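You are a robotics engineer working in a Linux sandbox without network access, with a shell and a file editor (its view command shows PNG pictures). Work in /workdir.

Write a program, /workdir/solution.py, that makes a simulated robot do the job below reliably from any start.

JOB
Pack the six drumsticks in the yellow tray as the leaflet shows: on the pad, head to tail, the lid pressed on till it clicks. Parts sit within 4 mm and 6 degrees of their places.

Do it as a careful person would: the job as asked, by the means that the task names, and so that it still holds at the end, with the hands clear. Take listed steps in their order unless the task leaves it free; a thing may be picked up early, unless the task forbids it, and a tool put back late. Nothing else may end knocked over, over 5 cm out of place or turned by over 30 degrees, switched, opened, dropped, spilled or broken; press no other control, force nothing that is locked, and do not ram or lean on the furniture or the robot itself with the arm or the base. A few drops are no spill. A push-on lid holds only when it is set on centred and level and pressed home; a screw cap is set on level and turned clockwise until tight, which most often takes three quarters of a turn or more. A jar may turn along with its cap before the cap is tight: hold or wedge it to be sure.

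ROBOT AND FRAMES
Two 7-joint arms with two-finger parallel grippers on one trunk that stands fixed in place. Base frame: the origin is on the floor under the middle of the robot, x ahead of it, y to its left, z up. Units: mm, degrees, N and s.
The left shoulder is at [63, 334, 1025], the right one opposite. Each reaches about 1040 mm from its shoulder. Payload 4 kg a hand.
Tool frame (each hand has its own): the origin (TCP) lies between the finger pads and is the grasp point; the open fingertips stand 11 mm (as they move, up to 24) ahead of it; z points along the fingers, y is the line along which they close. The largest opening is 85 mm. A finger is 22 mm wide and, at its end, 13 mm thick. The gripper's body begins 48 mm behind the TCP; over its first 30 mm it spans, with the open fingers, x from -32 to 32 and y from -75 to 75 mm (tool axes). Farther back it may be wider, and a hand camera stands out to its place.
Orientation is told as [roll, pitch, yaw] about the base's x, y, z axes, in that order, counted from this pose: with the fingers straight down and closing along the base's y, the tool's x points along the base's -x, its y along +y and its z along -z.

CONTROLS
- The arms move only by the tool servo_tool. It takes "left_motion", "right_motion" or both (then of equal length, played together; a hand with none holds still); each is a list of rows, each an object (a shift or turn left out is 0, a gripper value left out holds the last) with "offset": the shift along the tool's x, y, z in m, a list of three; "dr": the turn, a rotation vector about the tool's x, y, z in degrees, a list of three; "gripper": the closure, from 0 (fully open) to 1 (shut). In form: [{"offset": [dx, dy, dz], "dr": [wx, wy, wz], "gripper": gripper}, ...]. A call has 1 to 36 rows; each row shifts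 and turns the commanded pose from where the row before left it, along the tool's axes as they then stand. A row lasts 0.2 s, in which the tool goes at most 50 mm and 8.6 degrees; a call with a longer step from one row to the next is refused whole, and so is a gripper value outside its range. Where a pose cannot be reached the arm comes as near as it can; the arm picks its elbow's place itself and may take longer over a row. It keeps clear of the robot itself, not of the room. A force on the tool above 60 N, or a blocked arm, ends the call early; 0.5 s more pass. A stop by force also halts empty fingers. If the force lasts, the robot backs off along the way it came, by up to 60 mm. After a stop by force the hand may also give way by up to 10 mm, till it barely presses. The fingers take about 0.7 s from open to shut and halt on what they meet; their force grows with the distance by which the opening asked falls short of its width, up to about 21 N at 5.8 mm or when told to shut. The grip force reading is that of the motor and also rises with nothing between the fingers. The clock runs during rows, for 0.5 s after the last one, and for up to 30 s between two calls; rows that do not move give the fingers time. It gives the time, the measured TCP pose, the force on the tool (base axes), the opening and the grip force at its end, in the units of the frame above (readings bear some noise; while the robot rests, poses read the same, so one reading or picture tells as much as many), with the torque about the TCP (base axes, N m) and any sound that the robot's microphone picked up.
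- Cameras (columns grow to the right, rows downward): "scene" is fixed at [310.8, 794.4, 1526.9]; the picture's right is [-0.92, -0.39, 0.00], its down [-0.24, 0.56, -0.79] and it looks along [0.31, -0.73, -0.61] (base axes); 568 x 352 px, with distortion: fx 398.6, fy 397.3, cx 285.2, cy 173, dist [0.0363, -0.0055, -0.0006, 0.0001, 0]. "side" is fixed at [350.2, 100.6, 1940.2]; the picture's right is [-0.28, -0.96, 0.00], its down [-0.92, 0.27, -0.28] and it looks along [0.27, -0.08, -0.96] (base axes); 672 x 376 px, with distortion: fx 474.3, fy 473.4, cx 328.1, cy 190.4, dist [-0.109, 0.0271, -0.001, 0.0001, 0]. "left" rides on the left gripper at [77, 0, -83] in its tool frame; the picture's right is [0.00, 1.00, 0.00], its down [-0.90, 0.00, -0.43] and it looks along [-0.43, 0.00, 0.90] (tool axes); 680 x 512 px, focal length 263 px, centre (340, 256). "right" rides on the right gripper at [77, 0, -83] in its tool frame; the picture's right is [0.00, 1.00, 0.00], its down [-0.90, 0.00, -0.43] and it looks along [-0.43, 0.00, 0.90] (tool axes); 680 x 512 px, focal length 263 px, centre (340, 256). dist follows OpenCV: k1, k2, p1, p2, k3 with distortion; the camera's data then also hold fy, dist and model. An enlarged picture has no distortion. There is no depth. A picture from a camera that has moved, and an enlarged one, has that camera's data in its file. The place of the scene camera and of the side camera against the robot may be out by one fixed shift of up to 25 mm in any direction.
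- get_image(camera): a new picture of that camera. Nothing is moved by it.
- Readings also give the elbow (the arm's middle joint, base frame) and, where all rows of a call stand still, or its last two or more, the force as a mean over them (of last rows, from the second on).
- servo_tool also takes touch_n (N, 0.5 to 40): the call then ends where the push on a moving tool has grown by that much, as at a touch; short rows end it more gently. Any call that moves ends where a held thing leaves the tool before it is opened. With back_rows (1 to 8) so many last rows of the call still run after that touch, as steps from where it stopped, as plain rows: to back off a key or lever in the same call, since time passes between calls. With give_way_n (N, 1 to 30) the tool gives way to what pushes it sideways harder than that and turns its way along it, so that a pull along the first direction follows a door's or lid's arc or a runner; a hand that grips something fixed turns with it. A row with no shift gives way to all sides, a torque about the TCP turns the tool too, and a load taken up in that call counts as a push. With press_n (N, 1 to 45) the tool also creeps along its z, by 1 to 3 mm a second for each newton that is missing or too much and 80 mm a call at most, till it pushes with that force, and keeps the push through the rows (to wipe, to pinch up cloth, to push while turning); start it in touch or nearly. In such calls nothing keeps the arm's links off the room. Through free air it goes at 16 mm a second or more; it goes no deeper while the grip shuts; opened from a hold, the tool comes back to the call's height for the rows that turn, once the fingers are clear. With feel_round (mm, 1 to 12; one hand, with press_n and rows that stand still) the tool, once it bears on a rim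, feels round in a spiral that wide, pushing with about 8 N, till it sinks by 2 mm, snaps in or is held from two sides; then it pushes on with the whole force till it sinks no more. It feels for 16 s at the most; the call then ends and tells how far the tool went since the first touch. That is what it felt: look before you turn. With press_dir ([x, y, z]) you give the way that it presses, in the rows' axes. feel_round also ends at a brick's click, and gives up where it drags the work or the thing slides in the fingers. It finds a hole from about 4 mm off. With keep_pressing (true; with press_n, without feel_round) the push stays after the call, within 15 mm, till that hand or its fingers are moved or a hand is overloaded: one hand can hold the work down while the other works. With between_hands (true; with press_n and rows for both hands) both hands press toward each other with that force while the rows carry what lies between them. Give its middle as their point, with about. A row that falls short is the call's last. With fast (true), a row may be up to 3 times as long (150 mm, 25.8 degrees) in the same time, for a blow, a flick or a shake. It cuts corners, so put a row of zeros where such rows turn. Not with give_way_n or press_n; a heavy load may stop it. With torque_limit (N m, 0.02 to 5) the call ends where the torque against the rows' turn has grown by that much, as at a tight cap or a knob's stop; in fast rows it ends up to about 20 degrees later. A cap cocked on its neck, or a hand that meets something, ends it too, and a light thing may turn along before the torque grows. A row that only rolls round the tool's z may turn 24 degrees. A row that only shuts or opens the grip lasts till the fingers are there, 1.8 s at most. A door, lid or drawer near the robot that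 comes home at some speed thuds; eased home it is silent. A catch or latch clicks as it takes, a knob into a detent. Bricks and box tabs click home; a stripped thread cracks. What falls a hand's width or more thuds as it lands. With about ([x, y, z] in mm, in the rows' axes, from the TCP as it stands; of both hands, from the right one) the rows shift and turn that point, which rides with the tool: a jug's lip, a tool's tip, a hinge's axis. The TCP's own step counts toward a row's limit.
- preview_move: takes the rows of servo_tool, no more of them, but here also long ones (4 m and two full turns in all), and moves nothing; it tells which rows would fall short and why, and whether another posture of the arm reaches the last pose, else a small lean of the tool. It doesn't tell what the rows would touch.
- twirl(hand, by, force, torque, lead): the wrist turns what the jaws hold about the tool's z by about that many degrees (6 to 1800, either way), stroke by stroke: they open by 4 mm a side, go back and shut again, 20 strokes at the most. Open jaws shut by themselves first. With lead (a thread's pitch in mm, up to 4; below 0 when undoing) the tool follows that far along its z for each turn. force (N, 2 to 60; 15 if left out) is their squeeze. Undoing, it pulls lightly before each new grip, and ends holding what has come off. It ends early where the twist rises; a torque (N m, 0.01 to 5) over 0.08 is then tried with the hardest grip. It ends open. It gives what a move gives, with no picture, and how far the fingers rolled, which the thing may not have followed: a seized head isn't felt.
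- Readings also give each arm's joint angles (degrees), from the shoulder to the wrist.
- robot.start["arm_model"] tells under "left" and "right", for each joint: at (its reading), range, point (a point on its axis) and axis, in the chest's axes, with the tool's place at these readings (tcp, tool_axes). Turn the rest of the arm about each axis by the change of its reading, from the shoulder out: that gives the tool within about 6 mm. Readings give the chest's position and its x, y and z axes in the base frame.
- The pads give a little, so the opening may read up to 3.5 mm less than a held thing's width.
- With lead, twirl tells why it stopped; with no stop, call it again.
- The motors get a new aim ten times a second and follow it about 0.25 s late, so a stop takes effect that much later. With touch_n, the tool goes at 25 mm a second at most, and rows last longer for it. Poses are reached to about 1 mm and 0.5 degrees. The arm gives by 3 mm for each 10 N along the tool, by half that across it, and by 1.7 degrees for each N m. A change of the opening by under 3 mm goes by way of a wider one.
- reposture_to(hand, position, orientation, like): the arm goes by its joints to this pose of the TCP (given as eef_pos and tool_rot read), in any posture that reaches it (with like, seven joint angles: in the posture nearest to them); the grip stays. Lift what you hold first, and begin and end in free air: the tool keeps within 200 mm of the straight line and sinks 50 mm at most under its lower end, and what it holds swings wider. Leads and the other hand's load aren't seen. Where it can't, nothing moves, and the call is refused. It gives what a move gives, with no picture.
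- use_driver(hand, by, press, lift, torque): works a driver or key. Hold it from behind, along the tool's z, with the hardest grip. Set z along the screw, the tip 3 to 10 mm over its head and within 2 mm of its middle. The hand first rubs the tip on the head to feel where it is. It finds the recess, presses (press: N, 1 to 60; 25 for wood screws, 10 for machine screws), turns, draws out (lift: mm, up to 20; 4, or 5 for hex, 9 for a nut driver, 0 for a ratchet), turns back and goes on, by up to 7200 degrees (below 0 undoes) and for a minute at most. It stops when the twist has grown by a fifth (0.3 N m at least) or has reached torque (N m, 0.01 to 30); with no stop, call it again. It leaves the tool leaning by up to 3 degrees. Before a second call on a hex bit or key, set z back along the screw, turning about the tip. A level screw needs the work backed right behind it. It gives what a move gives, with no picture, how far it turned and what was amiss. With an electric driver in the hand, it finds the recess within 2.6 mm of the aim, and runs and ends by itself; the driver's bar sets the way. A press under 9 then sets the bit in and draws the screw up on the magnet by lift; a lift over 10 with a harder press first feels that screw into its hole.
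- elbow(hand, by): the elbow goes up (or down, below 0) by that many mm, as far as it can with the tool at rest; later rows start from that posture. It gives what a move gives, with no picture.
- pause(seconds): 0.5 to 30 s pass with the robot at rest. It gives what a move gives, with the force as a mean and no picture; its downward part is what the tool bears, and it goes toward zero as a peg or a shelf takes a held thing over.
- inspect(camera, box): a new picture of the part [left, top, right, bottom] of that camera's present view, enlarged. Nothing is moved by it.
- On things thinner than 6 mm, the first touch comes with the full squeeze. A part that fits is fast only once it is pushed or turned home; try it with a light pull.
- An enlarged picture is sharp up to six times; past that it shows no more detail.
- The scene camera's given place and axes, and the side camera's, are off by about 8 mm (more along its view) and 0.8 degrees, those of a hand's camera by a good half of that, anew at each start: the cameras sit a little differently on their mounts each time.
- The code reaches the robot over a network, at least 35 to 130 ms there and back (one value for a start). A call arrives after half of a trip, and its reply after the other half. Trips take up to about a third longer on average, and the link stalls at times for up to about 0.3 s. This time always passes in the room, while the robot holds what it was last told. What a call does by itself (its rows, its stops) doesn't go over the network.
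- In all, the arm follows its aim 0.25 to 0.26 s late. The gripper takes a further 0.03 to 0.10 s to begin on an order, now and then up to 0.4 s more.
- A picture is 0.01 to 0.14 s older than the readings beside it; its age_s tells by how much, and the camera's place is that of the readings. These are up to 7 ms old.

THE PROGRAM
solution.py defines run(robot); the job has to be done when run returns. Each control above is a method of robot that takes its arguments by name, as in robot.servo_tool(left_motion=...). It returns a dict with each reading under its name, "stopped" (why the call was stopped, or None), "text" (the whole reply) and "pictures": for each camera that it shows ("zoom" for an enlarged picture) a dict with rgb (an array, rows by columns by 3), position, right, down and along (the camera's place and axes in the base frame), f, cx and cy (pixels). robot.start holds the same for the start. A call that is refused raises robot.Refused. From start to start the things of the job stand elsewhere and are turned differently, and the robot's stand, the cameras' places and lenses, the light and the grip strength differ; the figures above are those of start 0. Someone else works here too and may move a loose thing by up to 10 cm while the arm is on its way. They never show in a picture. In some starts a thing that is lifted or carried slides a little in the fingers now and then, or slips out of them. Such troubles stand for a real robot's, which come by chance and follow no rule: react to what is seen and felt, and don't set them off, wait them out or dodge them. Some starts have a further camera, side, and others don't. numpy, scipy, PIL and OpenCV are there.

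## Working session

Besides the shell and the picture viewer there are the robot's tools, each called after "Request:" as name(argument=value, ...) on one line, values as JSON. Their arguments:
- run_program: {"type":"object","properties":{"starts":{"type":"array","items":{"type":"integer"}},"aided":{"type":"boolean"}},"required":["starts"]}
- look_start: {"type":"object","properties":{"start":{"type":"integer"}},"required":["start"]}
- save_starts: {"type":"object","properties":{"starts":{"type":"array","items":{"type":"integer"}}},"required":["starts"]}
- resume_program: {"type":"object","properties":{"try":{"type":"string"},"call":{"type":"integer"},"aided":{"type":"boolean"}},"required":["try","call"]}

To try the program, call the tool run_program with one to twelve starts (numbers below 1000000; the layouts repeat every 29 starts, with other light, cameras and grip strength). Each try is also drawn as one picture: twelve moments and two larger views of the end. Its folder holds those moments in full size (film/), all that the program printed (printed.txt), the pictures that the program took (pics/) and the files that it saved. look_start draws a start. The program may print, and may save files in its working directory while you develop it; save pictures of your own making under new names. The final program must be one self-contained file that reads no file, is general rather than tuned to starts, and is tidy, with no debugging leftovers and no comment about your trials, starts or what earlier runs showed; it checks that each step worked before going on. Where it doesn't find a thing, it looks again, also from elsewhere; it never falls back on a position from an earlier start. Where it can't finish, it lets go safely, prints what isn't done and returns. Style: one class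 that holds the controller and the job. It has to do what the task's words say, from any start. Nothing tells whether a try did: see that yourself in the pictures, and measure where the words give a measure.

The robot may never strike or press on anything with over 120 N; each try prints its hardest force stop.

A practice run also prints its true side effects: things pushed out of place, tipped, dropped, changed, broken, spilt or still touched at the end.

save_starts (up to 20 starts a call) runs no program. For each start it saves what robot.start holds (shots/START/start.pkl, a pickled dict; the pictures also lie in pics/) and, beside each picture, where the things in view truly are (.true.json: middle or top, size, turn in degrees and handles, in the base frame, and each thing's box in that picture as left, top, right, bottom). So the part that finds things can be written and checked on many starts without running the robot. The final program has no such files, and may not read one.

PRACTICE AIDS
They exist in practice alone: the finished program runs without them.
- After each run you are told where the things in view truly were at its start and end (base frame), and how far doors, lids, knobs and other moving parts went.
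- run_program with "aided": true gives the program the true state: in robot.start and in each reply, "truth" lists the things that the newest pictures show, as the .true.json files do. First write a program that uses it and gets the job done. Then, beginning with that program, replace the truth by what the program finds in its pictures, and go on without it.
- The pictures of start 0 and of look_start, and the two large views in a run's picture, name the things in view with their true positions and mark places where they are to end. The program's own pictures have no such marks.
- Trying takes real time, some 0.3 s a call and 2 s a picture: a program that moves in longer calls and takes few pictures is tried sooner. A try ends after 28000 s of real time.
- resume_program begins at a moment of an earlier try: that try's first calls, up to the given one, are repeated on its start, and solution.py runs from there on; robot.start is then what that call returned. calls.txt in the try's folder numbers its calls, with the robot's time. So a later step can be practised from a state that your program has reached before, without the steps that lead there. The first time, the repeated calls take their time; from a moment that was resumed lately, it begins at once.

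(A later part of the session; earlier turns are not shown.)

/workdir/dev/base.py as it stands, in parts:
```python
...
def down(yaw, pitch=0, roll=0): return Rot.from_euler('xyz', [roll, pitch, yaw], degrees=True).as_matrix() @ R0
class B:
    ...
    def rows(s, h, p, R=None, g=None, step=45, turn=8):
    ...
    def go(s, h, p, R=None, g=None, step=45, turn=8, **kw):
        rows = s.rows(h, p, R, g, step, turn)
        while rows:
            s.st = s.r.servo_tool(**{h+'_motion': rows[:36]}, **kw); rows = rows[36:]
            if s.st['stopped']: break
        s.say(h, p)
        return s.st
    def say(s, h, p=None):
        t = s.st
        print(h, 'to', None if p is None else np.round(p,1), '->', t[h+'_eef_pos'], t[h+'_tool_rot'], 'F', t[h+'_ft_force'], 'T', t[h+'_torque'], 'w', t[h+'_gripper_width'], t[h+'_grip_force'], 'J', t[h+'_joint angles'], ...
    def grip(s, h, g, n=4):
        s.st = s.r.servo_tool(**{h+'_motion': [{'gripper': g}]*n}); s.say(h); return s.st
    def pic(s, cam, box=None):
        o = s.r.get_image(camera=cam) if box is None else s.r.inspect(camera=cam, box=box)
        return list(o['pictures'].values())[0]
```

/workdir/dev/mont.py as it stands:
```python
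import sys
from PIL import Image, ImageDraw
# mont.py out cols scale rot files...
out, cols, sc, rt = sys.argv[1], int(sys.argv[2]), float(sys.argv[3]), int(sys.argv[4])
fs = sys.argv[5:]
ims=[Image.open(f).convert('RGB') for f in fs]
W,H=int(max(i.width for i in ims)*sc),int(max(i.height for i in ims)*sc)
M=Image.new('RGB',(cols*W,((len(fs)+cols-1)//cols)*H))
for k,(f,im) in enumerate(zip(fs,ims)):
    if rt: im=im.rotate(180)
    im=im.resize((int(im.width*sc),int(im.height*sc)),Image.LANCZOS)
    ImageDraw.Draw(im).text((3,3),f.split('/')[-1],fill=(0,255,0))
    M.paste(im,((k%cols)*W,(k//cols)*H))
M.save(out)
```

View /workdir/view/a.png

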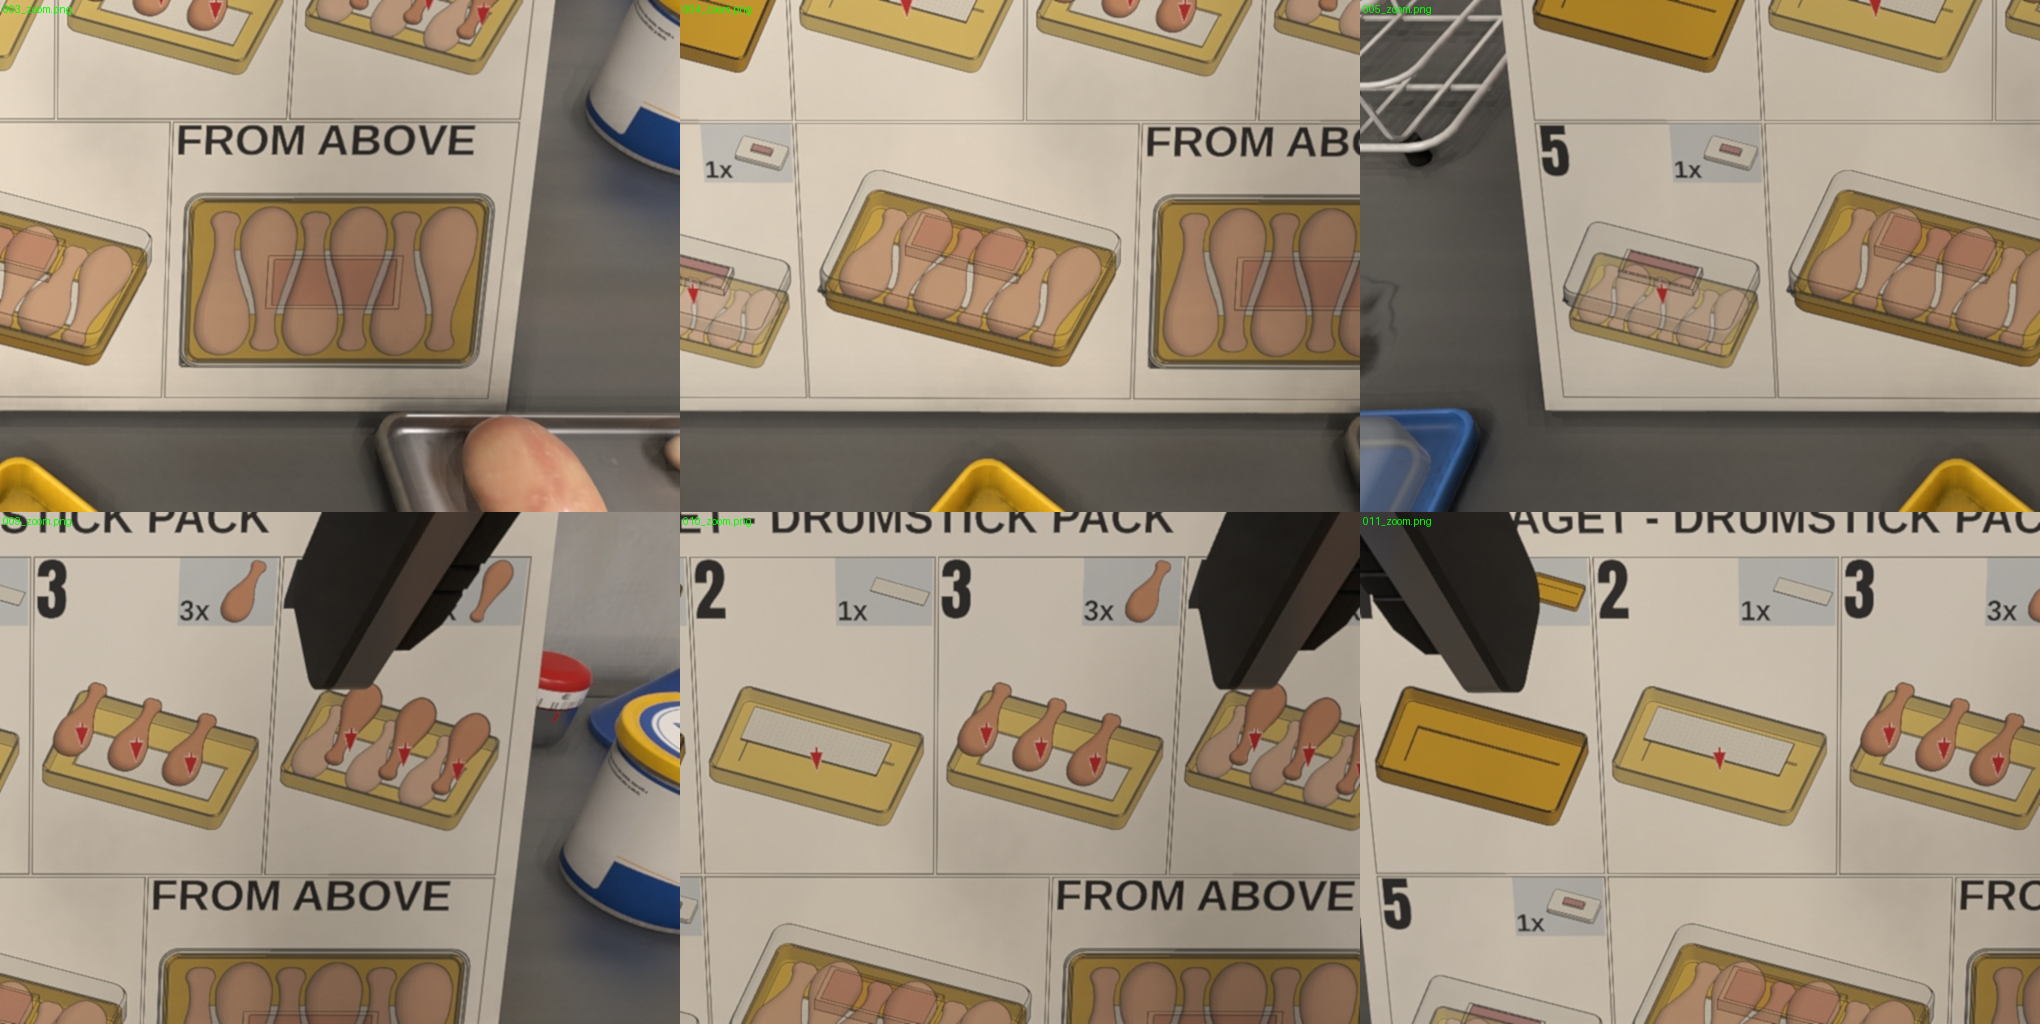

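View /workdir/view/b.png

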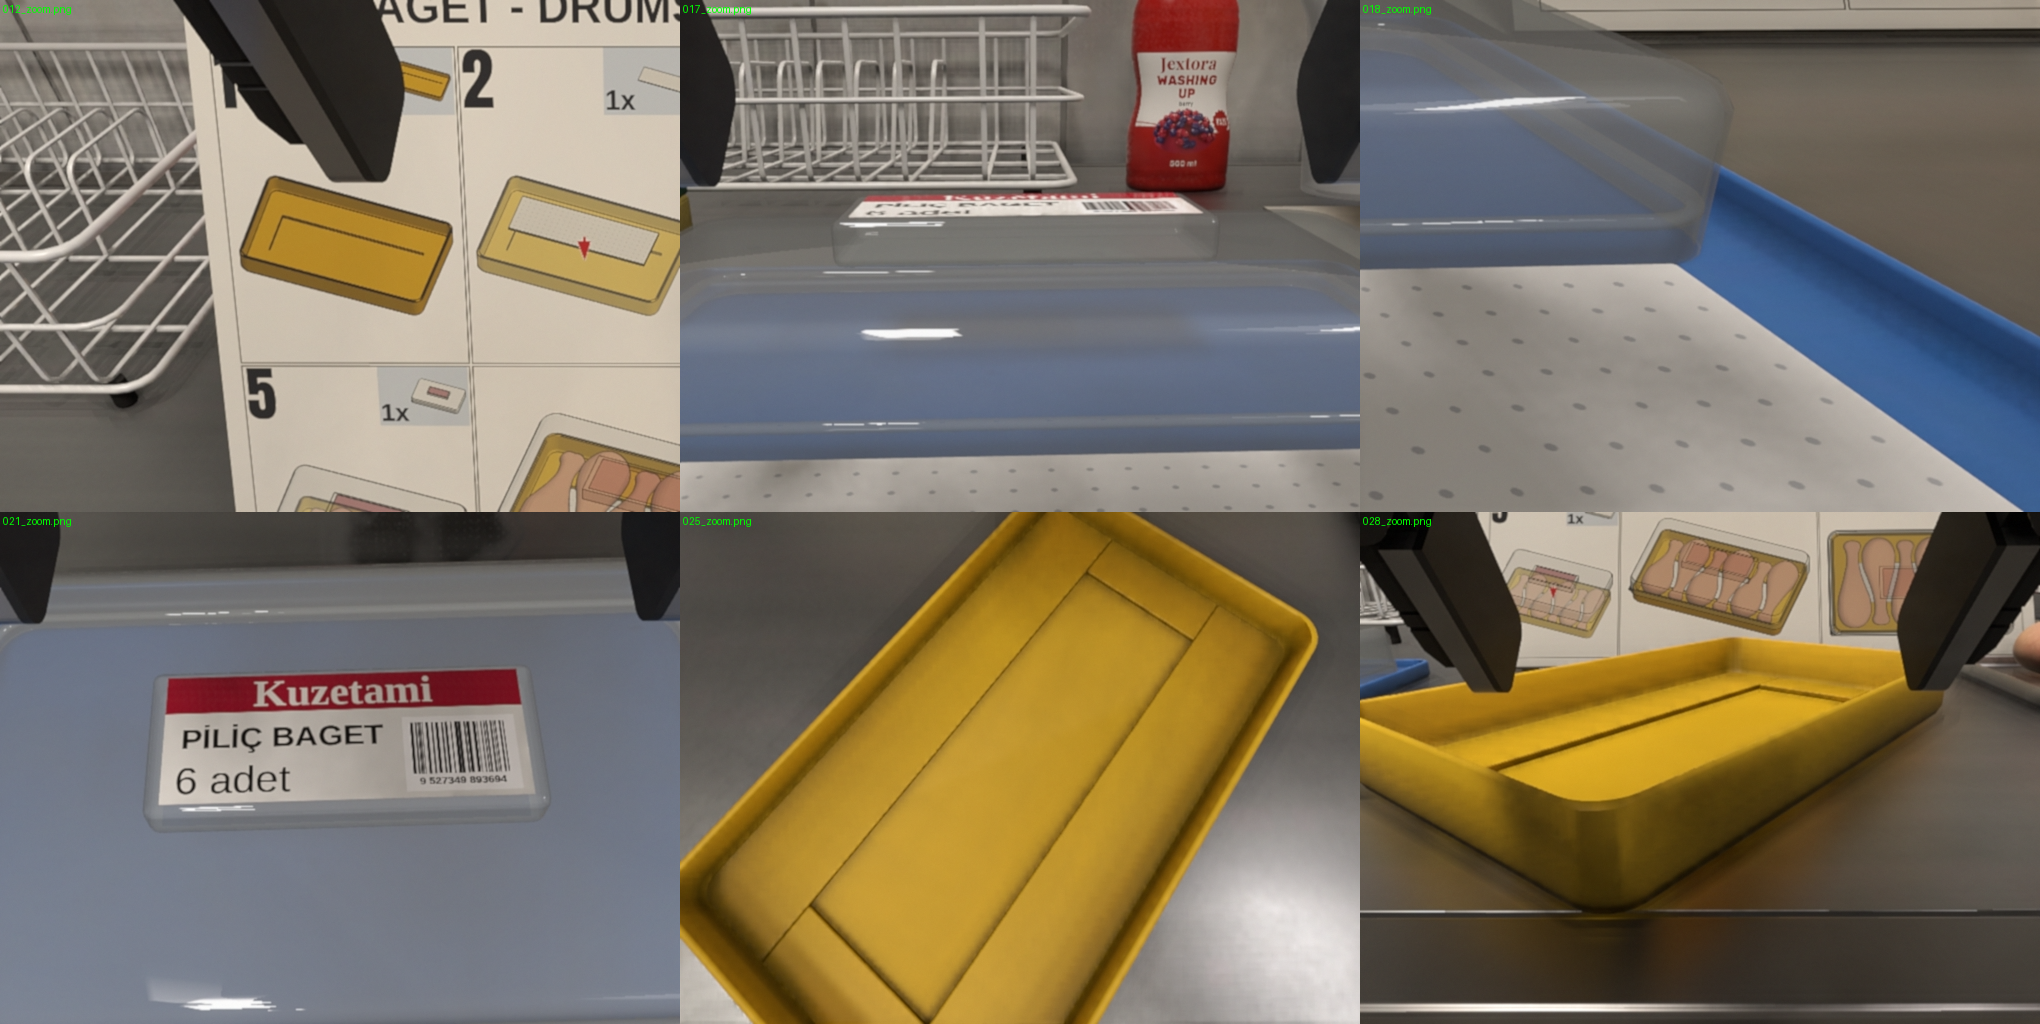

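```bash
cd /workdir; cat >> dev/base.py <<'EOF'
def proj(c, P):
    d = np.array(P, float) - c['position']
    z = d @ c['along']
    return np.array([c['cx'] + c['f']*(d @ c['right'])/z, c['cy'] + c['f']*(d @ c['down'])/z])
def zoomat(b, h, c, P, k):
    u = proj(c, P); w, hh = 340/k, 256/k
    return b.pic(h, [int(u[0]-w), int(u[1]-hh), int(u[0]+w), int(u[1]+hh)])
EOF
cat dev/base.py > solution.py; cat >> solution.py <<'EOF'
def run(robot):
    b = B(robot)
    b.go('left', [400, 400, 1150], down(0, 0))
    b.go('right', [720, -150, 1010], down(0, -25))
    c = b.pic('right')
    zoomat(b, 'right', c, [833, -147, 897], 3.4)
    b.go('right', [600, -200, 1050], down(0, 0))
    # top view of drumstick (576,-207), camera straight down
    b.go('right', [600, -207, 980], down(0, 25))
    c = b.pic('right')
    zoomat(b, 'right', c, [576, -207, 860], 2.8)
    b.go('right', [576, -400, 1050], down(0, 0))
    b.go('right', [576, -480, 1000], down(90, 0))
    b.go('right', [576, -440, 935], down(90, -45))
    c = b.pic('right')
    zoomat(b, 'right', c, [578, -382, 860], 2.2)
    b.go('right', [576, -480, 1000], down(90, 0))
    b.go('right', [576, -400, 1050], down(0, 0))
    b.go('right', [470, -300, 920], down(0, -30))
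    c = b.pic('right')
    zoomat(b, 'right', c, [540, -295, 860], 3.0)
EOF
python3 -c "
import pickle
for i in range(32):
    s=pickle.load(open(f'shots/{i}/start.pkl','rb'))
    print(i,[(h,s['pictures'][h]['f'],s['pictures'][h]['cx'],s['pictures'][h]['cy'],s['pictures'][h]['rgb'].shape,s['pictures'][h].get('dist')) for h in ('left','right')], s['left_joint angles'], s['right_joint angles'])
"
```

```text
0 [('left', 262.6, 340.0, 256.0, (512, 680, 3), None), ('right', 262.6, 340.0, 256.0, (512, 680, 3), None)] [36.5, 8.8, -0.4, 79.7, 0.0, 91.5, 143.1] [-40.2, 15.8, -75.0, 80.2, 15.3, 95.3, 147.2]
1 [('left', 262.6, 340.0, 256.0, (512, 680, 3), None), ('right', 262.6, 340.0, 256.0, (512, 680, 3), None)] [0.1, 18.3, -36.4, 81.7, 10.8, 83.5, 143.7] [27.4, -0.1, -1.3, 80.6, 0.0, 99.5, 151.3]
2 [('left', 262.6, 340.0, 256.0, (512, 680, 3), None), ('right', 262.6, 340.0, 256.0, (512, 680, 3), None)] [11.2, 4.2, -22.9, 81.1, 1.6, 95.0, 146.1] [-9.9, 14.0, -42.4, 75.6, 9.4, 93.9, 149.0]
3 [('left', 262.6, 340.0, 256.0, (512, 680, 3), None), ('right', 262.6, 340.0, 256.0, (512, 680, 3), None)] [2.7, 18.7, -36.0, 72.5, 10.9, 92.2, 143.2] [-52.0, 30.0, -87.2, 84.8, 30.0, 93.0, 147.1]
4 [('left', 262.6, 340.0, 256.0, (512, 680, 3), None), ('right', 262.6, 340.0, 256.0, (512, 680, 3), None)] [1.8, 17.5, -34.2, 77.9, 9.7, 87.5, 144.8] [-39.3, 34.5, -82.9, 82.9, 34.3, 91.8, 139.2]
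5 [('left', 262.6, 340.0, 256.0, (512, 680, 3), None), ('right', 262.6, 340.0, 256.0, (512, 680, 3), None)] [38.6, 12.5, -1.8, 75.3, 0.4, 92.2, 139.7] [-35.0, 37.6, -85.1, 79.9, 37.7, 95.0, 135.0]
6 [('left', 262.6, 340.0, 256.0, (512, 680, 3), None), ('right', 262.6, 340.0, 256.0, (512, 680, 3), None)] [9.0, 11.9, -17.7, 74.5, 3.6, 94.1, 153.9] [38.3, 10.7, 0.0, 73.4, 0.0, 95.9, 141.7]
7 [('left', 262.6, 340.0, 256.0, (512, 680, 3), None), ('right', 262.6, 340.0, 256.0, (512, 680, 3), None)] [-26.3, 18.7, -65.9, 80.7, 17.0, 91.3, 141.9] [-17.8, 14.2, -49.8, 83.1, 10.8, 87.6, 148.4]
8 [('left', 262.6, 340.0, 256.0, (512, 680, 3), None), ('right', 262.6, 340.0, 256.0, (512, 680, 3), None)] [5.4, 14.6, -26.1, 73.1, 6.4, 93.8, 149.6] [-37.9, 19.7, -76.9, 86.1, 19.2, 89.3, 141.5]
9 [('left', 262.6, 340.0, 256.0, (512, 680, 3), None), ('right', 262.6, 340.0, 256.0, (512, 680, 3), None)] [34.4, 12.4, -6.9, 74.6, 1.5, 93.1, 138.9] [121.4, -26.6, 72.8, 84.7, 26.0, 102.3, 135.4]
10 [('left', 262.6, 340.0, 256.0, (512, 680, 3), None), ('right', 262.6, 340.0, 256.0, (512, 680, 3), None)] [-0.4, 11.2, -27.1, 79.4, 5.0, 90.5, 153.8] [-19.2, 12.4, -49.6, 75.2, 9.5, 96.6, 151.4]
11 [('left', 262.6, 340.0, 256.0, (512, 680, 3), None), ('right', 262.6, 340.0, 256.0, (512, 680, 3), None)] [11.5, 19.5, -25.8, 75.5, 8.4, 86.9, 143.6] [-24.3, 17.9, -61.6, 84.6, 15.7, 86.7, 143.0]
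12 [('left', 262.6, 340.0, 256.0, (512, 680, 3), None), ('right', 262.6, 340.0, 256.0, (512, 680, 3), None)] [14.1, 21.2, -25.2, 73.9, 8.9, 86.7, 141.7] [-42.9, 18.1, -79.5, 85.6, 17.9, 90.9, 144.2]
13 [('left', 262.6, 340.0, 256.0, (512, 680, 3), None), ('right', 262.6, 340.0, 256.0, (512, 680, 3), None)] [6.6, 21.2, -34.6, 74.8, 11.9, 87.5, 140.2] [-31.8, 17.7, -69.1, 83.7, 16.5, 89.8, 143.7]
14 [('left', 262.6, 340.0, 256.0, (512, 680, 3), None), ('right', 262.6, 340.0, 256.0, (512, 680, 3), None)] [5.9, 20.2, -33.3, 77.4, 11.0, 85.6, 141.6] [43.9, 18.1, 69.1, 88.0, -17.0, 85.6, -154.4]
15 [('left', 262.6, 340.0, 256.0, (512, 680, 3), None), ('right', 262.6, 340.0, 256.0, (512, 680, 3), None)] [6.0, 20.7, -34.1, 77.0, 11.5, 85.7, 140.9] [-50.8, 32.0, -87.0, 88.0, 31.9, 90.1, 144.4]
16 [('left', 262.6, 340.0, 256.0, (512, 680, 3), None), ('right', 262.6, 340.0, 256.0, (512, 680, 3), None)] [-9.0, 18.9, -47.4, 82.5, 13.9, 84.6, 141.9] [-22.8, 12.6, -53.3, 78.5, 10.0, 93.8, 150.9]
17 [('left', 262.6, 340.0, 256.0, (512, 680, 3), None), ('right', 262.6, 340.0, 256.0, (512, 680, 3), None)] [40.4, 12.7, 0.4, 75.2, -0.1, 92.1, 139.9] [-57.1, 5.2, -5.7, 93.8, 0.5, 81.0, -128.6]
18 [('left', 262.6, 340.0, 256.0, (512, 680, 3), None), ('right', 262.6, 340.0, 256.0, (512, 680, 3), None)] [-1.1, 16.6, -35.2, 83.1, 9.6, 83.3, 145.9] [-11.5, 5.0, 34.2, 78.7, -2.8, 97.1, -134.8]
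19 [('left', 262.6, 340.0, 256.0, (512, 680, 3), None), ('right', 262.6, 340.0, 256.0, (512, 680, 3), None)] [37.8, 8.1, 1.8, 80.1, -0.3, 91.8, 144.0] [-29.8, 17.6, -67.2, 82.4, 16.1, 90.5, 143.7]
20 [('left', 262.6, 340.0, 256.0, (512, 680, 3), None), ('right', 262.6, 340.0, 256.0, (512, 680, 3), None)] [23.4, 22.6, -15.4, 69.1, 5.9, 89.0, 142.2] [125.4, -27.0, 73.4, 79.7, 27.0, 106.6, 134.4]
21 [('left', 262.6, 340.0, 256.0, (512, 680, 3), None), ('right', 262.6, 340.0, 256.0, (512, 680, 3), None)] [31.7, 24.2, -5.0, 55.9, 2.1, 99.9, 144.1] [-35.9, 31.0, -75.8, 80.4, 30.0, 91.0, 142.9]
22 [('left', 262.6, 340.0, 256.0, (512, 680, 3), None), ('right', 262.6, 340.0, 256.0, (512, 680, 3), None)] [22.5, 35.3, -15.5, 45.8, 9.0, 99.8, 146.3] [119.3, -37.6, 76.1, 90.0, 36.8, 98.4, 139.5]
23 [('left', 262.6, 340.0, 256.0, (512, 680, 3), None), ('right', 262.6, 340.0, 256.0, (512, 680, 3), None)] [-15.4, 11.4, -43.8, 76.5, 7.9, 95.2, 152.9] [15.7, 7.7, -22.8, 80.5, 3.0, 92.4, 141.8]
24 [('left', 262.6, 340.0, 256.0, (512, 680, 3), None), ('right', 262.6, 340.0, 256.0, (512, 680, 3), None)] [-10.1, 13.3, -41.3, 77.2, 8.7, 92.7, 150.0] [-14.2, 18.4, -52.7, 81.2, 14.6, 87.5, 142.2]
25 [('left', 262.6, 340.0, 256.0, (512, 680, 3), None), ('right', 262.6, 340.0, 256.0, (512, 680, 3), None)] [-7.9, 12.2, -37.0, 79.1, 7.3, 91.1, 151.7] [-24.3, 17.5, -62.0, 80.9, 15.4, 90.6, 143.6]
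26 [('left', 262.6, 340.0, 256.0, (512, 680, 3), None), ('right', 262.6, 340.0, 256.0, (512, 680, 3), None)] [-10.1, 11.4, -38.3, 75.7, 7.1, 95.3, 153.0] [-30.0, 4.8, 9.6, 92.5, -0.8, 82.7, -140.4]
27 [('left', 262.6, 340.0, 256.0, (512, 680, 3), None), ('right', 262.6, 340.0, 256.0, (512, 680, 3), None)] [27.8, 7.6, -8.9, 72.5, 1.2, 100.0, 143.6] [122.2, -37.4, 78.5, 89.7, 36.9, 97.2, 138.8]
28 [('left', 262.6, 340.0, 256.0, (512, 680, 3), None), ('right', 262.6, 340.0, 256.0, (512, 680, 3), None)] [28.8, 4.1, -4.1, 79.5, 0.3, 96.5, 147.1] [32.1, 8.7, -5.2, 73.5, 0.8, 97.8, 142.8]
29 [('left', 262.6, 340.0, 256.0, (512, 680, 3), None), ('right', 262.6, 340.0, 256.0, (512, 680, 3), None)] [30.6, 9.2, -7.6, 75.4, 1.2, 95.5, 141.9] [-28.6, 18.4, -67.8, 80.6, 17.0, 92.1, 142.6]
30 [('left', 262.6, 340.0, 256.0, (512, 680, 3), None), ('right', 262.6, 340.0, 256.0, (512, 680, 3), None)] [7.0, 19.1, -29.8, 79.9, 9.4, 83.5, 143.5] [-40.5, 18.6, -78.0, 85.8, 18.2, 90.2, 143.3]
31 [('left', 262.6, 340.0, 256.0, (512, 680, 3), None), ('right', 262.6, 340.0, 256.0, (512, 680, 3), None)] [4.4, 17.7, -32.1, 74.7, 9.3, 90.1, 144.7] [-47.4, 4.9, -1.2, 91.3, 0.1, 83.9, -133.8]
```

Request:
run_program(starts=[0])

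```text
start 0: the program ran to its end; ended at 21 s after 18 calls; force stops 0; side effects: none; picture: runs/005_start0/film.png
truly, at the start (base frame, mm): yellow meat tray middle [617.0, 26.0, 855.0], turned -38.0 degrees; white soaker pad middle [554.0, 358.0, 859.0], turned -88.0 degrees; chicken drumstick middle [576.0, -207.0, 862.0], turned 7.0 degrees; chicken drumstick middle [574.0, -295.0, 862.0], turned -12.0 degrees; chicken drumstick middle [578.0, -382.0, 862.0], turned 176.0 degrees; chicken drumstick middle [710.0, -209.0, 862.0], turned -174.0 degrees; chicken drumstick middle [708.0, -297.0, 862.0], turned 9.0 degrees; chicken drumstick middle [709.0, -384.0, 862.0], turned -6.0 degrees; clear pack lid middle [689.0, 363.0, 867.0], turned -88.0 degrees; steel chicken tray middle [642.0, -295.0, 846.0], turned -90.0 degrees
truly, at the end (base frame, mm): yellow meat tray middle [617.0, 26.0, 855.0], turned -38.0 degrees; white soaker pad middle [554.0, 358.0, 859.0], turned -88.0 degrees; chicken drumstick middle [576.0, -207.0, 862.0], turned 7.0 degrees; chicken drumstick middle [574.0, -295.0, 862.0], turned -12.0 degrees; chicken drumstick middle [578.0, -382.0, 862.0], turned 176.0 degrees; chicken drumstick middle [710.0, -209.0, 862.0], turned -174.0 degrees; chicken drumstick middle [708.0, -297.0, 862.0], turned 9.0 degrees; chicken drumstick middle [709.0, -384.0, 862.0], turned -6.0 degrees; clear pack lid middle [689.0, 363.0, 867.0], turned -88.0 degrees; steel chicken tray middle [642.0, -295.0, 846.0], turned -90.0 degrees; blue parts tray middle [639.0, 361.0, 849.0], turned -88.0 degrees
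left to [ 400  400 1150] -> [401.7, 400.7, 1150.8] [-0.2, -0.1, -0.1] F [0.4, -0.8, -0.2] T [0.05, 0.07, 0.01] w 85.3 0.1 J [-68.5, 15.4, -74.7, 80.8, 14.7, 94.7, 175.7] stop None t 4.2 []
right to [ 720 -150 1010] -> [718.7, -148.8, 1011.9] [-0.2, -24.5, 0.0] F [0.6, 0.8, 0.9] T [-0.03, -0.02, 0.02] w 85.5 0.0 J [-4.1, 46.2, -52.3, 64.0, 52.6, 66.8, 134.1] stop None t 6.6 []
right to [ 600 -200 1050] -> [603.3, -200.8, 1048.0] [0.4, -0.8, -0.1] F [-0.1, 0.6, -0.1] T [-0.03, 0.05, -0.02] w 85.5 0.0 J [-9.7, 44.4, -57.1, 56.5, 36.2, 93.6, 145.0] stop None t 8.3 []
right to [ 600 -207  980] -> [598.4, -207.7, 985.0] [-0.4, 22.9, 0.0] F [0.1, -0.2, 0.2] T [-0.03, 0.04, 0.02] w 85.5 0.2 J [4.1, 60.6, -32.8, 27.1, 20.8, 117.7, 159.4] stop None t 9.9 []
right to [ 576 -400 1050] -> [577.7, -397.8, 1049.9] [0.2, 0.0, 0.1] F [-0.1, 0.9, 0.9] T [0.01, 0.0, -0.02] w 85.5 0.0 J [-26.2, 34.2, -36.3, 64.8, 19.3, 86.7, 173.9] stop None t 12.5 []
right to [ 576 -480 1000] -> [573.7, -426.6, 1031.3] [-0.1, -0.1, 30.4] F [-0.6, -0.2, -0.4] T [-0.01, 0.02, 0.01] w 85.5 0.1 J [-39.7, 67.6, -111.5, 67.2, 75.8, 117.3, 175.1] stop None t 15.4 []
right to [ 576 -440  935] -> [573.4, -426.4, 1030.2] [0.3, -0.7, 30.9] F [-0.5, -1.1, 0.0] T [0.02, -0.01, 0.01] w 85.5 0.0 J [-39.9, 68.4, -112.9, 67.6, 76.4, 117.6, 175.3] stop None t 16.2 []
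right to [ 576 -480 1000] -> [572.6, -427.1, 1029.1] [0.2, -1.2, 31.4] F [0.1, 0.8, -0.2] T [0.04, -0.02, 0.05] w 85.5 0.1 J [-40.4, 68.6, -113.2, 68.5, 76.3, 117.2, 175.4] stop None t 17.3 []
right to [ 576 -400 1050] -> [575.9, -396.5, 1050.4] [-0.4, 0.1, -0.1] F [-0.6, 0.0, -1.3] T [-0.03, -0.02, 0.02] w 85.5 0.1 J [-38.4, 56.7, -94.6, 64.5, 61.0, 107.6, 147.9] stop None t 18.7 []
right to [ 470 -300  920] -> [469.1, -300.7, 921.3] [-0.2, -29.9, 0.1] F [-0.5, 0.5, 0.8] T [-0.01, -0.01, 0.05] w 85.5 0.1 J [-52.4, 45.8, -93.2, 132.1, 86.4, 59.0, 91.5] stop None t 20.6 []
```

```bash
cd /workdir; Z=(runs/005_start0/pics/*zoom.png); echo ${Z[@]}; python3 dev/mont.py view/a.png 2 1.3 1 ${Z[@]}
```

```text
runs/005_start0/pics/005_zoom.png runs/005_start0/pics/009_zoom.png runs/005_start0/pics/015_zoom.png runs/005_start0/pics/021_zoom.png
```

View /workdir/view/a.png

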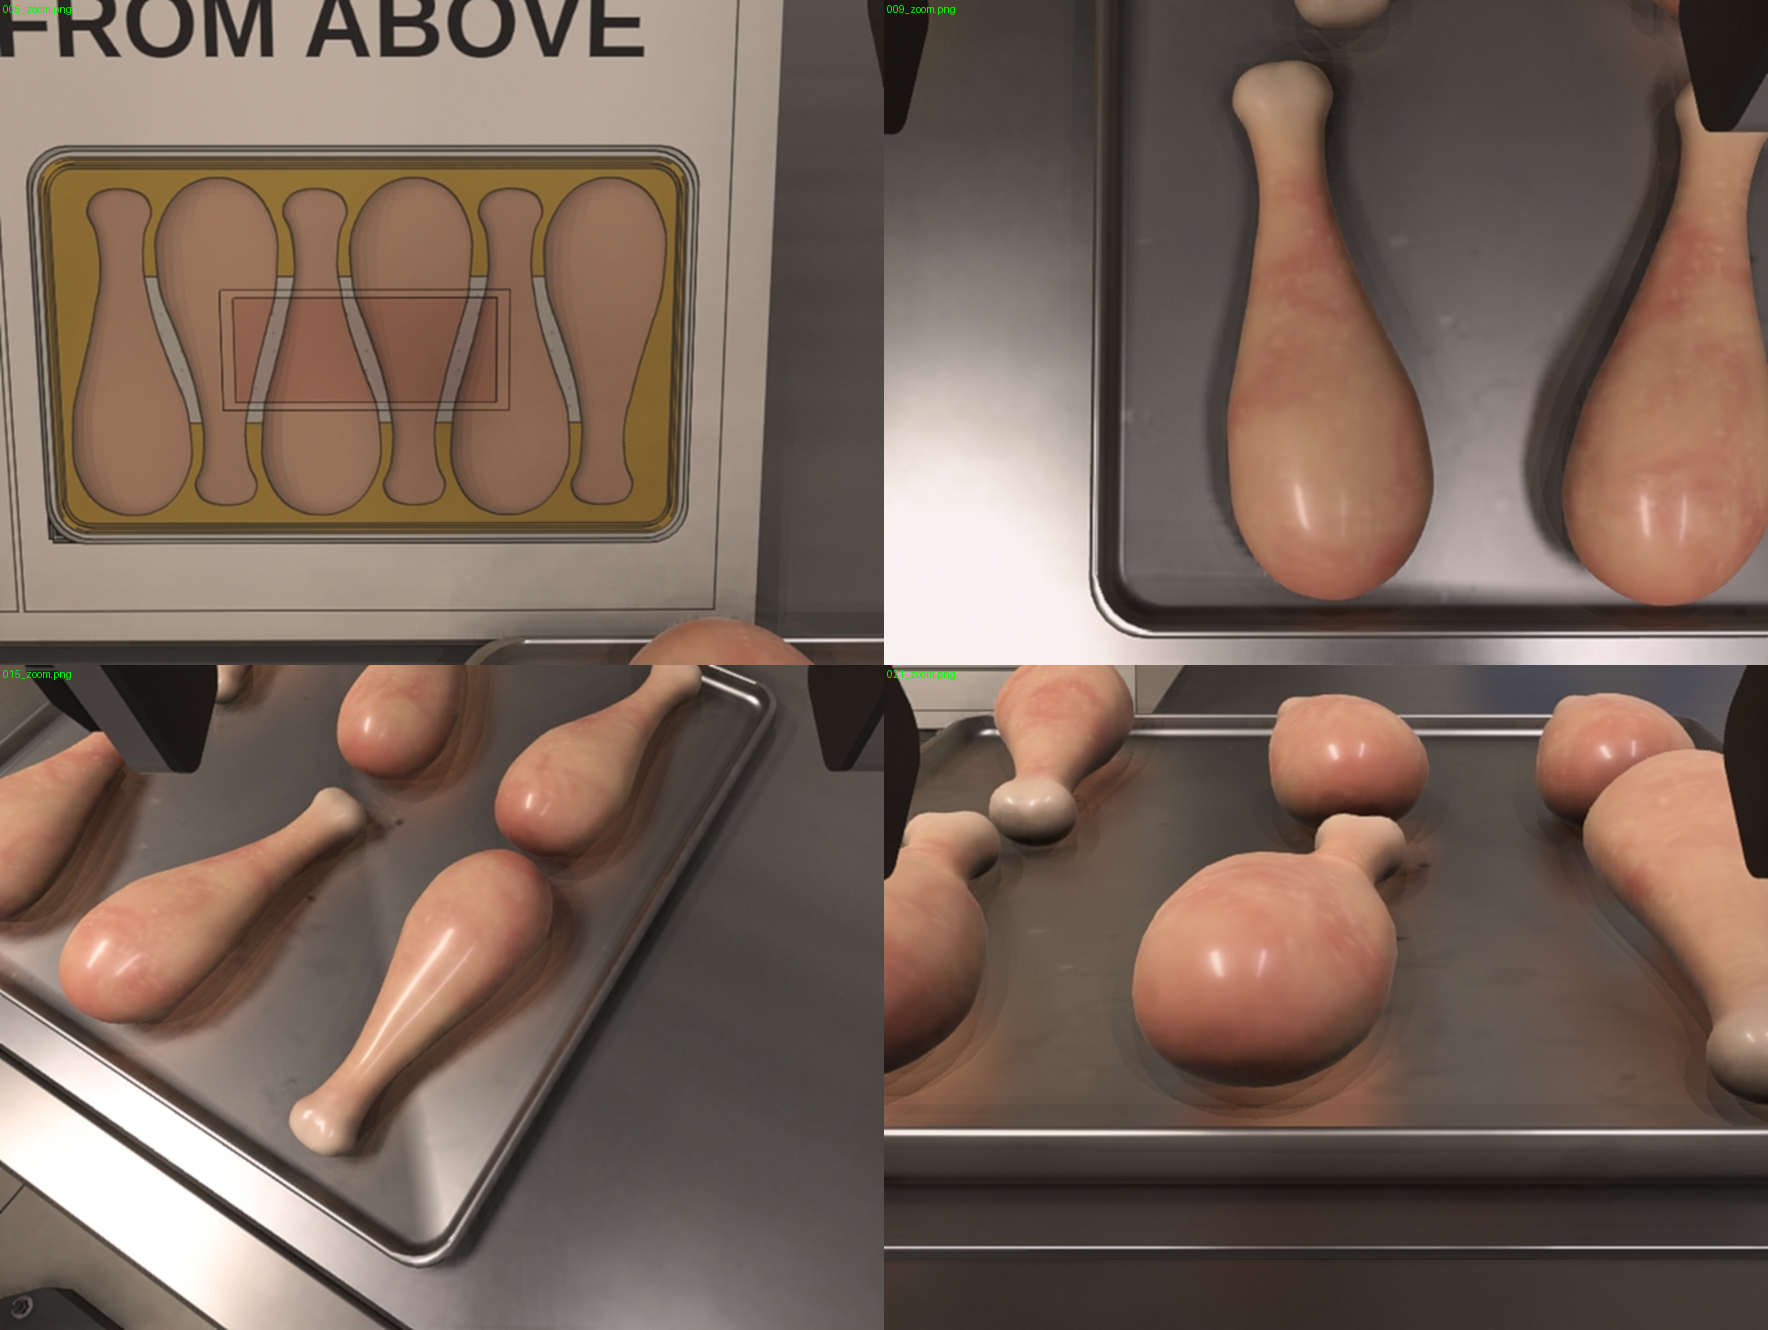

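```bash
cd /workdir; cat > dev/leaf.py <<'EOF'
import cv2, numpy as np
im = cv2.imread('runs/005_start0/pics/005_zoom.png')[::-1, ::-1].copy()
g = cv2.GaussianBlur(cv2.cvtColor(im, cv2.COLOR_BGR2GRAY).astype(np.float32), (0,0), 0.7)
from scipy.ndimage import map_coordinates
def line(p, q, n_out):
    p, q, n_out = map(lambda a: np.array(a, float)/1.3, (p, q, n_out)); n_out *= 1.3
    pts = []
    for t in np.linspace(0, 1, 30):
        c = p + t*(q-p); s = np.arange(7, -7, -0.1)
        v = map_coordinates(g, [(c[1]+s*n_out[1]), (c[0]+s*n_out[0])], order=3)
        k = np.argmax(v < v[:10].mean()-18)
        while k+1 < len(v) and v[k+1] < v[k]: k += 1
        pts.append(c + s[k]*n_out)
    vx, vy, x, y = cv2.fitLine(np.array(pts, np.float32), cv2.DIST_L1, 0, .01, .01).ravel()
    return np.cross([x, y, 1], [x+vx, y+vy, 1])
T = line((80,146),(650,146),(0,-1)); Bm = line((100,543),(640,542),(0,1))
L = line((29,200),(48,500),(-1,0)); R = line((699,200),(689,500),(1,0))
C = [np.cross(a,b) for a,b in ((T,L),(T,R),(Bm,R),(Bm,L))]; C = np.array([c[:2]/c[2] for c in C], np.float32); print(C)
S = 6
D = np.array([[-125,-76],[125,-76],[125,76],[-125,76]], np.float32)
H = cv2.getPerspectiveTransform(C, ((D+[135,85])*S).astype(np.float32))
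o = cv2.warpPerspective(im, H, (270*S,170*S), flags=cv2.INTER_CUBIC)
o = np.clip(o*1.5,0,255).astype(np.uint8)
cv2.imwrite('view/leaf_raw.png', o)
gg = cv2.cvtColor(o, cv2.COLOR_BGR2GRAY).astype(float)
from scipy.signal import find_peaks
for y in (-60,-55,-50,-45,-40,-35,-30,-15,-5,0,5,15,30,35,40,45,50,55,60):
    v = gg[(y+85)*S-1:(y+85)*S+2].mean(0); pk,_ = find_peaks(-v, prominence=12)
    print('y', y, np.round(pk/S-135,1).tolist())
for x in (-90,-54,-18,18,54,90,-72,0,72):
    v = gg[:,(x+135)*S-1:(x+135)*S+2].mean(1); pk,_ = find_peaks(-v, prominence=12)
    print('x', x, np.round(pk/S-85,1).tolist())
for x in range(-126,127,18): cv2.line(o, ((x+135)*S,0), ((x+135)*S,170*S), (255,0,0), 1)
for y in range(-60,61,20): cv2.line(o, (0,(y+85)*S), (270*S,(y+85)*S), (255,0,0), 1)
cv2.imwrite('view/a.png', o)
EOF
python3 dev/leaf.py
```

```text
[[ 18.8949   112.46723 ]
 [537.93945  112.03955 ]
 [527.1456   416.75534 ]
 [ 37.649086 417.66656 ]]
y -60 [-125.0, -123.5, -121.0, -118.7, -117.2, -96.7, -96.2, -86.2, -67.8, -41.3, -22.7, -13.3, 5.3, 31.8, 50.5, 60.0, 78.5, 105.0, 118.3, 120.3, 123.3, 125.0]
y -55 [-125.2, -123.7, -120.8, -117.8, -102.7, -80.0, -72.5, -37.0, -29.3, -6.8, 0.5, 36.0, 43.7, 66.2, 73.8, 109.2, 117.3, 119.0, 120.7, 123.3, 125.0]
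y -50 [-125.0, -123.7, -121.0, -117.5, -102.8, -79.8, -75.5, -34.7, -29.7, -6.7, -2.2, 38.5, 43.5, 66.5, 70.8, 111.5, 117.8, 120.7, 123.3, 125.0]
y -45 [-125.0, -123.7, -121.0, -118.0, -100.7, -82.0, -77.5, -33.2, -27.5, -8.8, -4.3, 40.0, 45.7, 64.2, 68.8, 113.0, 117.5, 120.7, 123.3, 125.0]
y -40 [-125.2, -123.7, -120.8, -117.7, -99.8, -82.8, -78.3, -32.5, -26.7, -9.8, -5.3, 40.7, 46.5, 63.3, 67.8, 113.7, 117.3, 119.0, 120.7, 123.3, 125.0]
y -35 [-125.0, -123.7, -121.0, -117.3, -99.3, -83.3, -78.3, -32.7, -26.3, -10.2, -5.2, 40.5, 46.8, 63.0, 67.8, 113.5, 117.8, 120.8, 123.5, 125.0]
y -30 [-125.2, -123.7, -120.8, -117.8, -99.5, -83.3, -78.2, -33.0, -26.3, -10.2, -4.8, 40.0, 46.8, 63.0, 68.2, 113.2, 117.5, 120.7, 123.3, 125.0]
y -15 [-125.2, -123.7, -120.8, -117.5, -102.5, -81.0, -75.0, -55.0, -50.0, -35.5, -29.2, -7.8, -1.7, 37.5, 43.8, 50.0, 55.0, 65.3, 71.3, 110.8, 117.5, 120.7, 123.3, 125.0]
y -5 [-125.0, -123.7, -120.8, -117.7, -104.7, -78.3, -71.2, -55.0, -50.0, -38.7, -31.5, -5.2, 2.0, 34.7, 41.7, 50.0, 55.0, 68.0, 75.0, 107.8, 117.8, 120.8, 123.3, 125.0]
y 0 [-125.2, -123.7, -120.8, -117.5, -106.2, -76.7, -69.7, -55.0, -50.0, -40.0, -35.0, -33.0, -3.5, 0.5, 3.7, 33.2, 35.7, 40.3, 50.0, 55.0, 69.7, 76.7, 106.3, 117.5, 120.7, 123.3, 125.0]
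y 5 [-125.0, -123.7, -121.0, -117.8, -107.7, -75.0, -67.8, -55.0, -50.0, -41.3, -34.3, -1.8, 5.2, 31.8, 38.8, 50.0, 55.0, 71.2, 78.3, 105.0, 117.5, 119.0, 120.7, 123.3, 125.0]
y 15 [-125.2, -123.7, -121.0, -118.2, -110.5, -71.3, -65.3, -55.0, -50.0, -43.7, -37.2, 1.8, 7.8, 29.5, 35.8, 50.0, 55.0, 74.8, 78.0, 81.0, 102.7, 117.5, 120.7, 123.3, 125.0]
y 30 [-125.0, -123.7, -121.0, -117.8, -113.2, -68.0, -63.0, -46.7, -39.8, 5.0, 10.3, 26.5, 33.2, 78.2, 83.3, 99.7, 117.5, 120.7, 123.3, 125.0]
y 35 [-125.2, -123.7, -120.8, -117.5, -113.5, -67.8, -62.8, -46.7, -40.2, 5.3, 10.3, 26.3, 32.8, 78.5, 83.3, 99.5, 117.7, 119.0, 120.7, 123.3, 125.0]
y 40 [-125.2, -123.7, -121.0, -118.0, -113.7, -67.7, -63.2, -46.3, -40.7, 5.5, 10.0, 26.7, 32.7, 78.5, 83.0, 99.8, 117.8, 120.8, 123.3, 125.0]
y 45 [-125.0, -123.8, -120.8, -117.7, -113.2, -68.5, -63.8, -45.7, -40.0, 4.7, 9.2, 27.5, 33.2, 77.8, 82.3, 100.7, 117.5, 120.7, 123.3, 125.0]
y 50 [-125.2, -123.7, -121.0, -118.2, -111.7, -70.3, -66.0, -43.5, -38.5, 2.7, 7.2, 29.7, 34.7, 75.8, 80.2, 102.8, 117.5, 119.0, 120.7, 123.3, 125.0]
y 55 [-125.2, -123.8, -121.0, -117.7, -109.3, -73.2, -66.3, -43.3, -36.0, 0.0, 7.0, 29.8, 37.2, 73.2, 80.0, 102.8, 117.7, 120.8, 123.3, 125.0]
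y 60 [-125.2, -123.7, -120.5, -118.7, -117.3, -105.0, -77.5, -60.5, -48.7, -32.0, -4.3, 12.3, 24.3, 41.2, 68.8, 86.0, 97.2, 118.3, 120.5, 123.3, 125.0]
x -90 [-76.0, -74.5, -71.8, -69.2, -68.2, -60.5, 64.7, 68.3, 69.5, 71.7, 74.7, 76.2]
x -54 [-76.0, -74.5, -71.8, -69.2, -68.2, -64.5, -23.0, 23.2, 60.7, 69.7, 71.8, 74.7, 76.2]
x -18 [-76.0, -74.5, -71.7, -69.2, -68.2, -60.5, -23.0, -20.0, 20.0, 23.2, 64.7, 69.0, 72.0, 74.7, 76.2]
x 18 [-76.0, -74.5, -71.7, -69.0, -68.2, -64.5, -23.0, -20.0, 20.0, 23.2, 60.7, 69.2, 72.0, 74.7, 76.0]
x 54 [-76.0, -74.5, -71.7, -69.0, -68.2, -60.5, -23.2, 23.2, 64.7, 68.2, 69.2, 71.5, 74.5, 76.0]
x 90 [-76.0, -74.5, -71.5, -69.8, -68.2, -64.5, 60.7, 68.2, 69.2, 70.2, 71.5, 74.5, 76.0]
x -72 [-76.0, -74.5, -71.8, -69.2, -68.2, -55.7, -7.2, 13.7, 53.2, 68.3, 71.8, 74.7, 76.2]
x 0 [-76.0, -74.5, -71.7, -69.2, -68.2, -54.2, -23.0, -20.0, -10.8, -10.5, 0.3, 10.2, 20.0, 23.2, 55.2, 69.0, 72.0, 74.7, 76.0]
x 72 [-76.0, -74.5, -71.5, -69.0, -68.2, -52.2, -13.5, 7.2, 56.5, 68.2, 69.2, 71.5, 74.5, 76.0]
```

View /workdir/view/a.png

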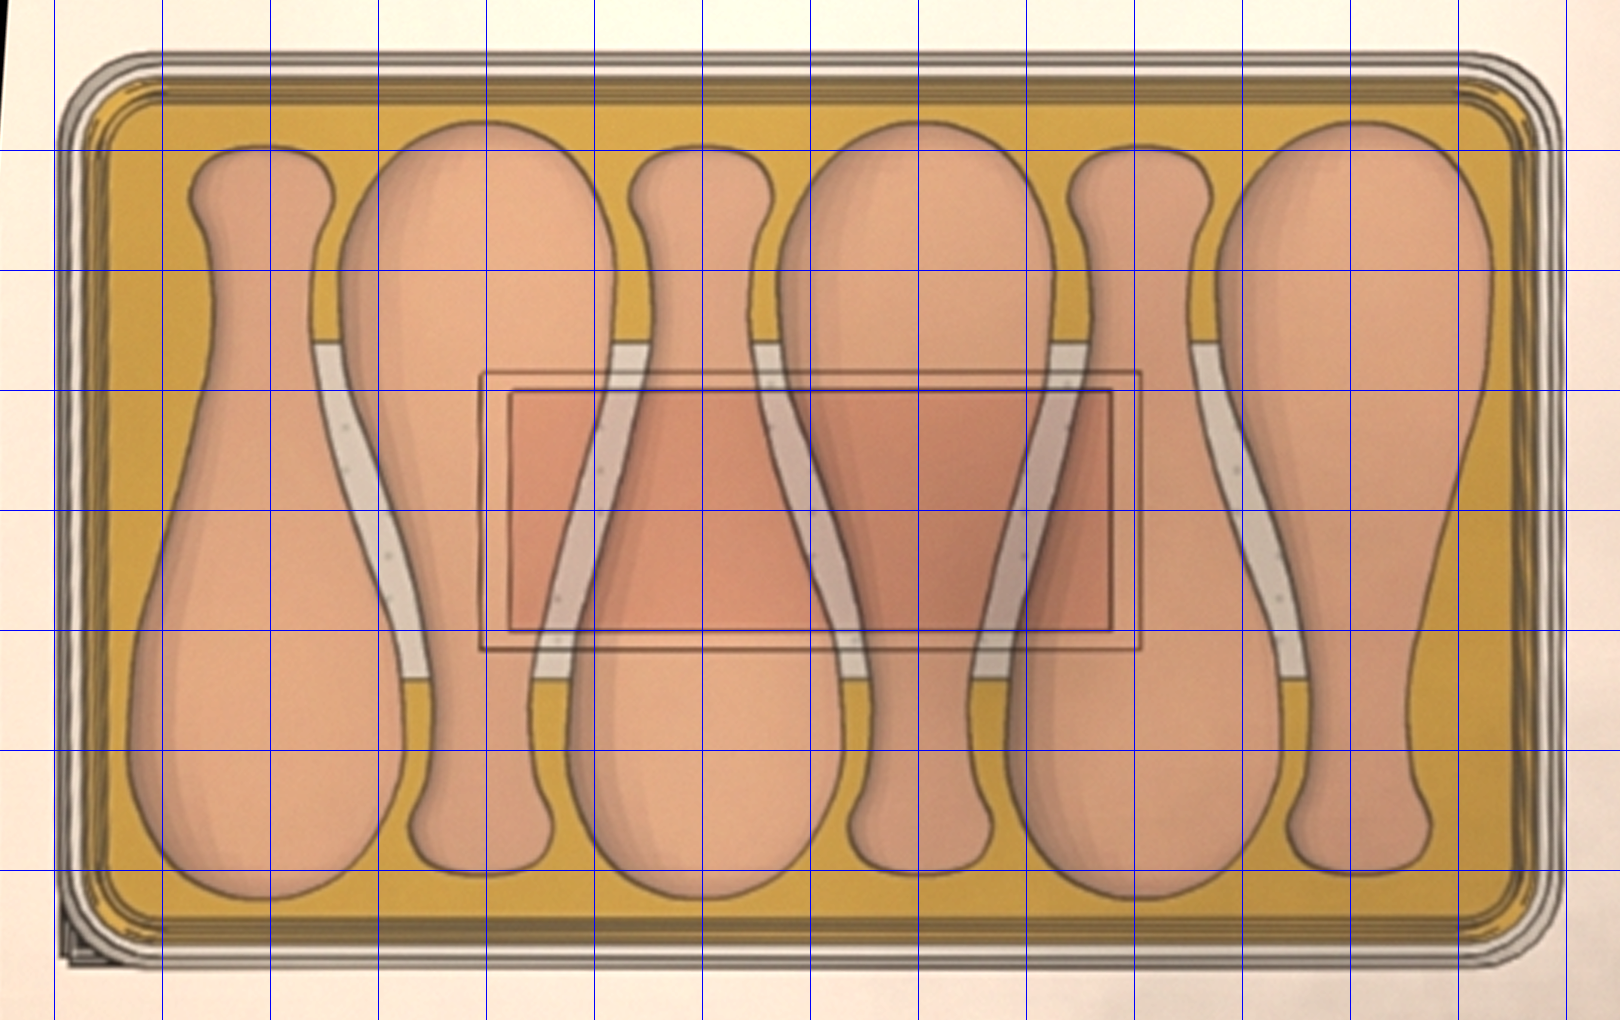

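```bash
cd /workdir; cat dev/base.py > solution.py; cat >> solution.py <<'EOF'
import time
def run(robot):
    b = B(robot)
    t=time.time()
    o = robot.preview_move(right_motion=b.rows('right', [600,-200,950], down(-40,0), step=1000, turn=90)); print(o['text'], list(o), time.time()-t)
    o = robot.preview_move(right_motion=b.rows('right', [600,-200,950], down(70,0), step=100, turn=90)); print(o['text'], list(o), time.time()-t)
    o = robot.preview_move(right_motion=b.rows('right', [800,0,950], down(0,0), step=200, turn=90)); print(o['text'], list(o), time.time()-t)
    b.go('right', [600,-200,950], down(-40,0))
    for i in range(2):
        b.st = robot.pause(seconds=0.5); b.say('right')
    b.st = robot.servo_tool(right_motion=[{}]); b.say('right')
    for i in range(3):
        b.go('right', [600,-200,950], down(-40,0))
    for i in range(4):
        b.st = robot.servo_tool(right_motion=[{'offset':[0.0005,0,0]}]); b.say('right')
    b.go('right', [650,-100,950], down(-140,0))
    b.st = robot.pause(seconds=0.5); b.say('right')
    b.go('right', [650,-100,950], down(-140,0))
    b.go('right', [650,-100,950], down(-140,0))
    print(b.st['text'])
    b.go('right', [500,-100,1100], down(-90,0))
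    b.go('left', [500,160,1020], down(90,0)@Rot.from_euler('y',-0,degrees=True).as_matrix())
    b.go('left', [500,160,1020], down(-90,-55))
    for g in (0, 0.45, 1):
        b.grip('right', g, 5)
        b.pic('left')
    b.pic('right')
EOF
sed -i "s/b.go('left', \[500,160,1020\], down(90,0).*/b.go('left', [500,260,1100], down(90,0)); b.go('left', [500,260,1100], down(180,0)); b.go('left', [500,260,1100], down(270,0))/; s/b.go('left', \[500,160,1020\], down(-90,-55))/b.go('left', [500,100,1110], down(-90,-60))/" solution.py
```

```text
(no output)
```

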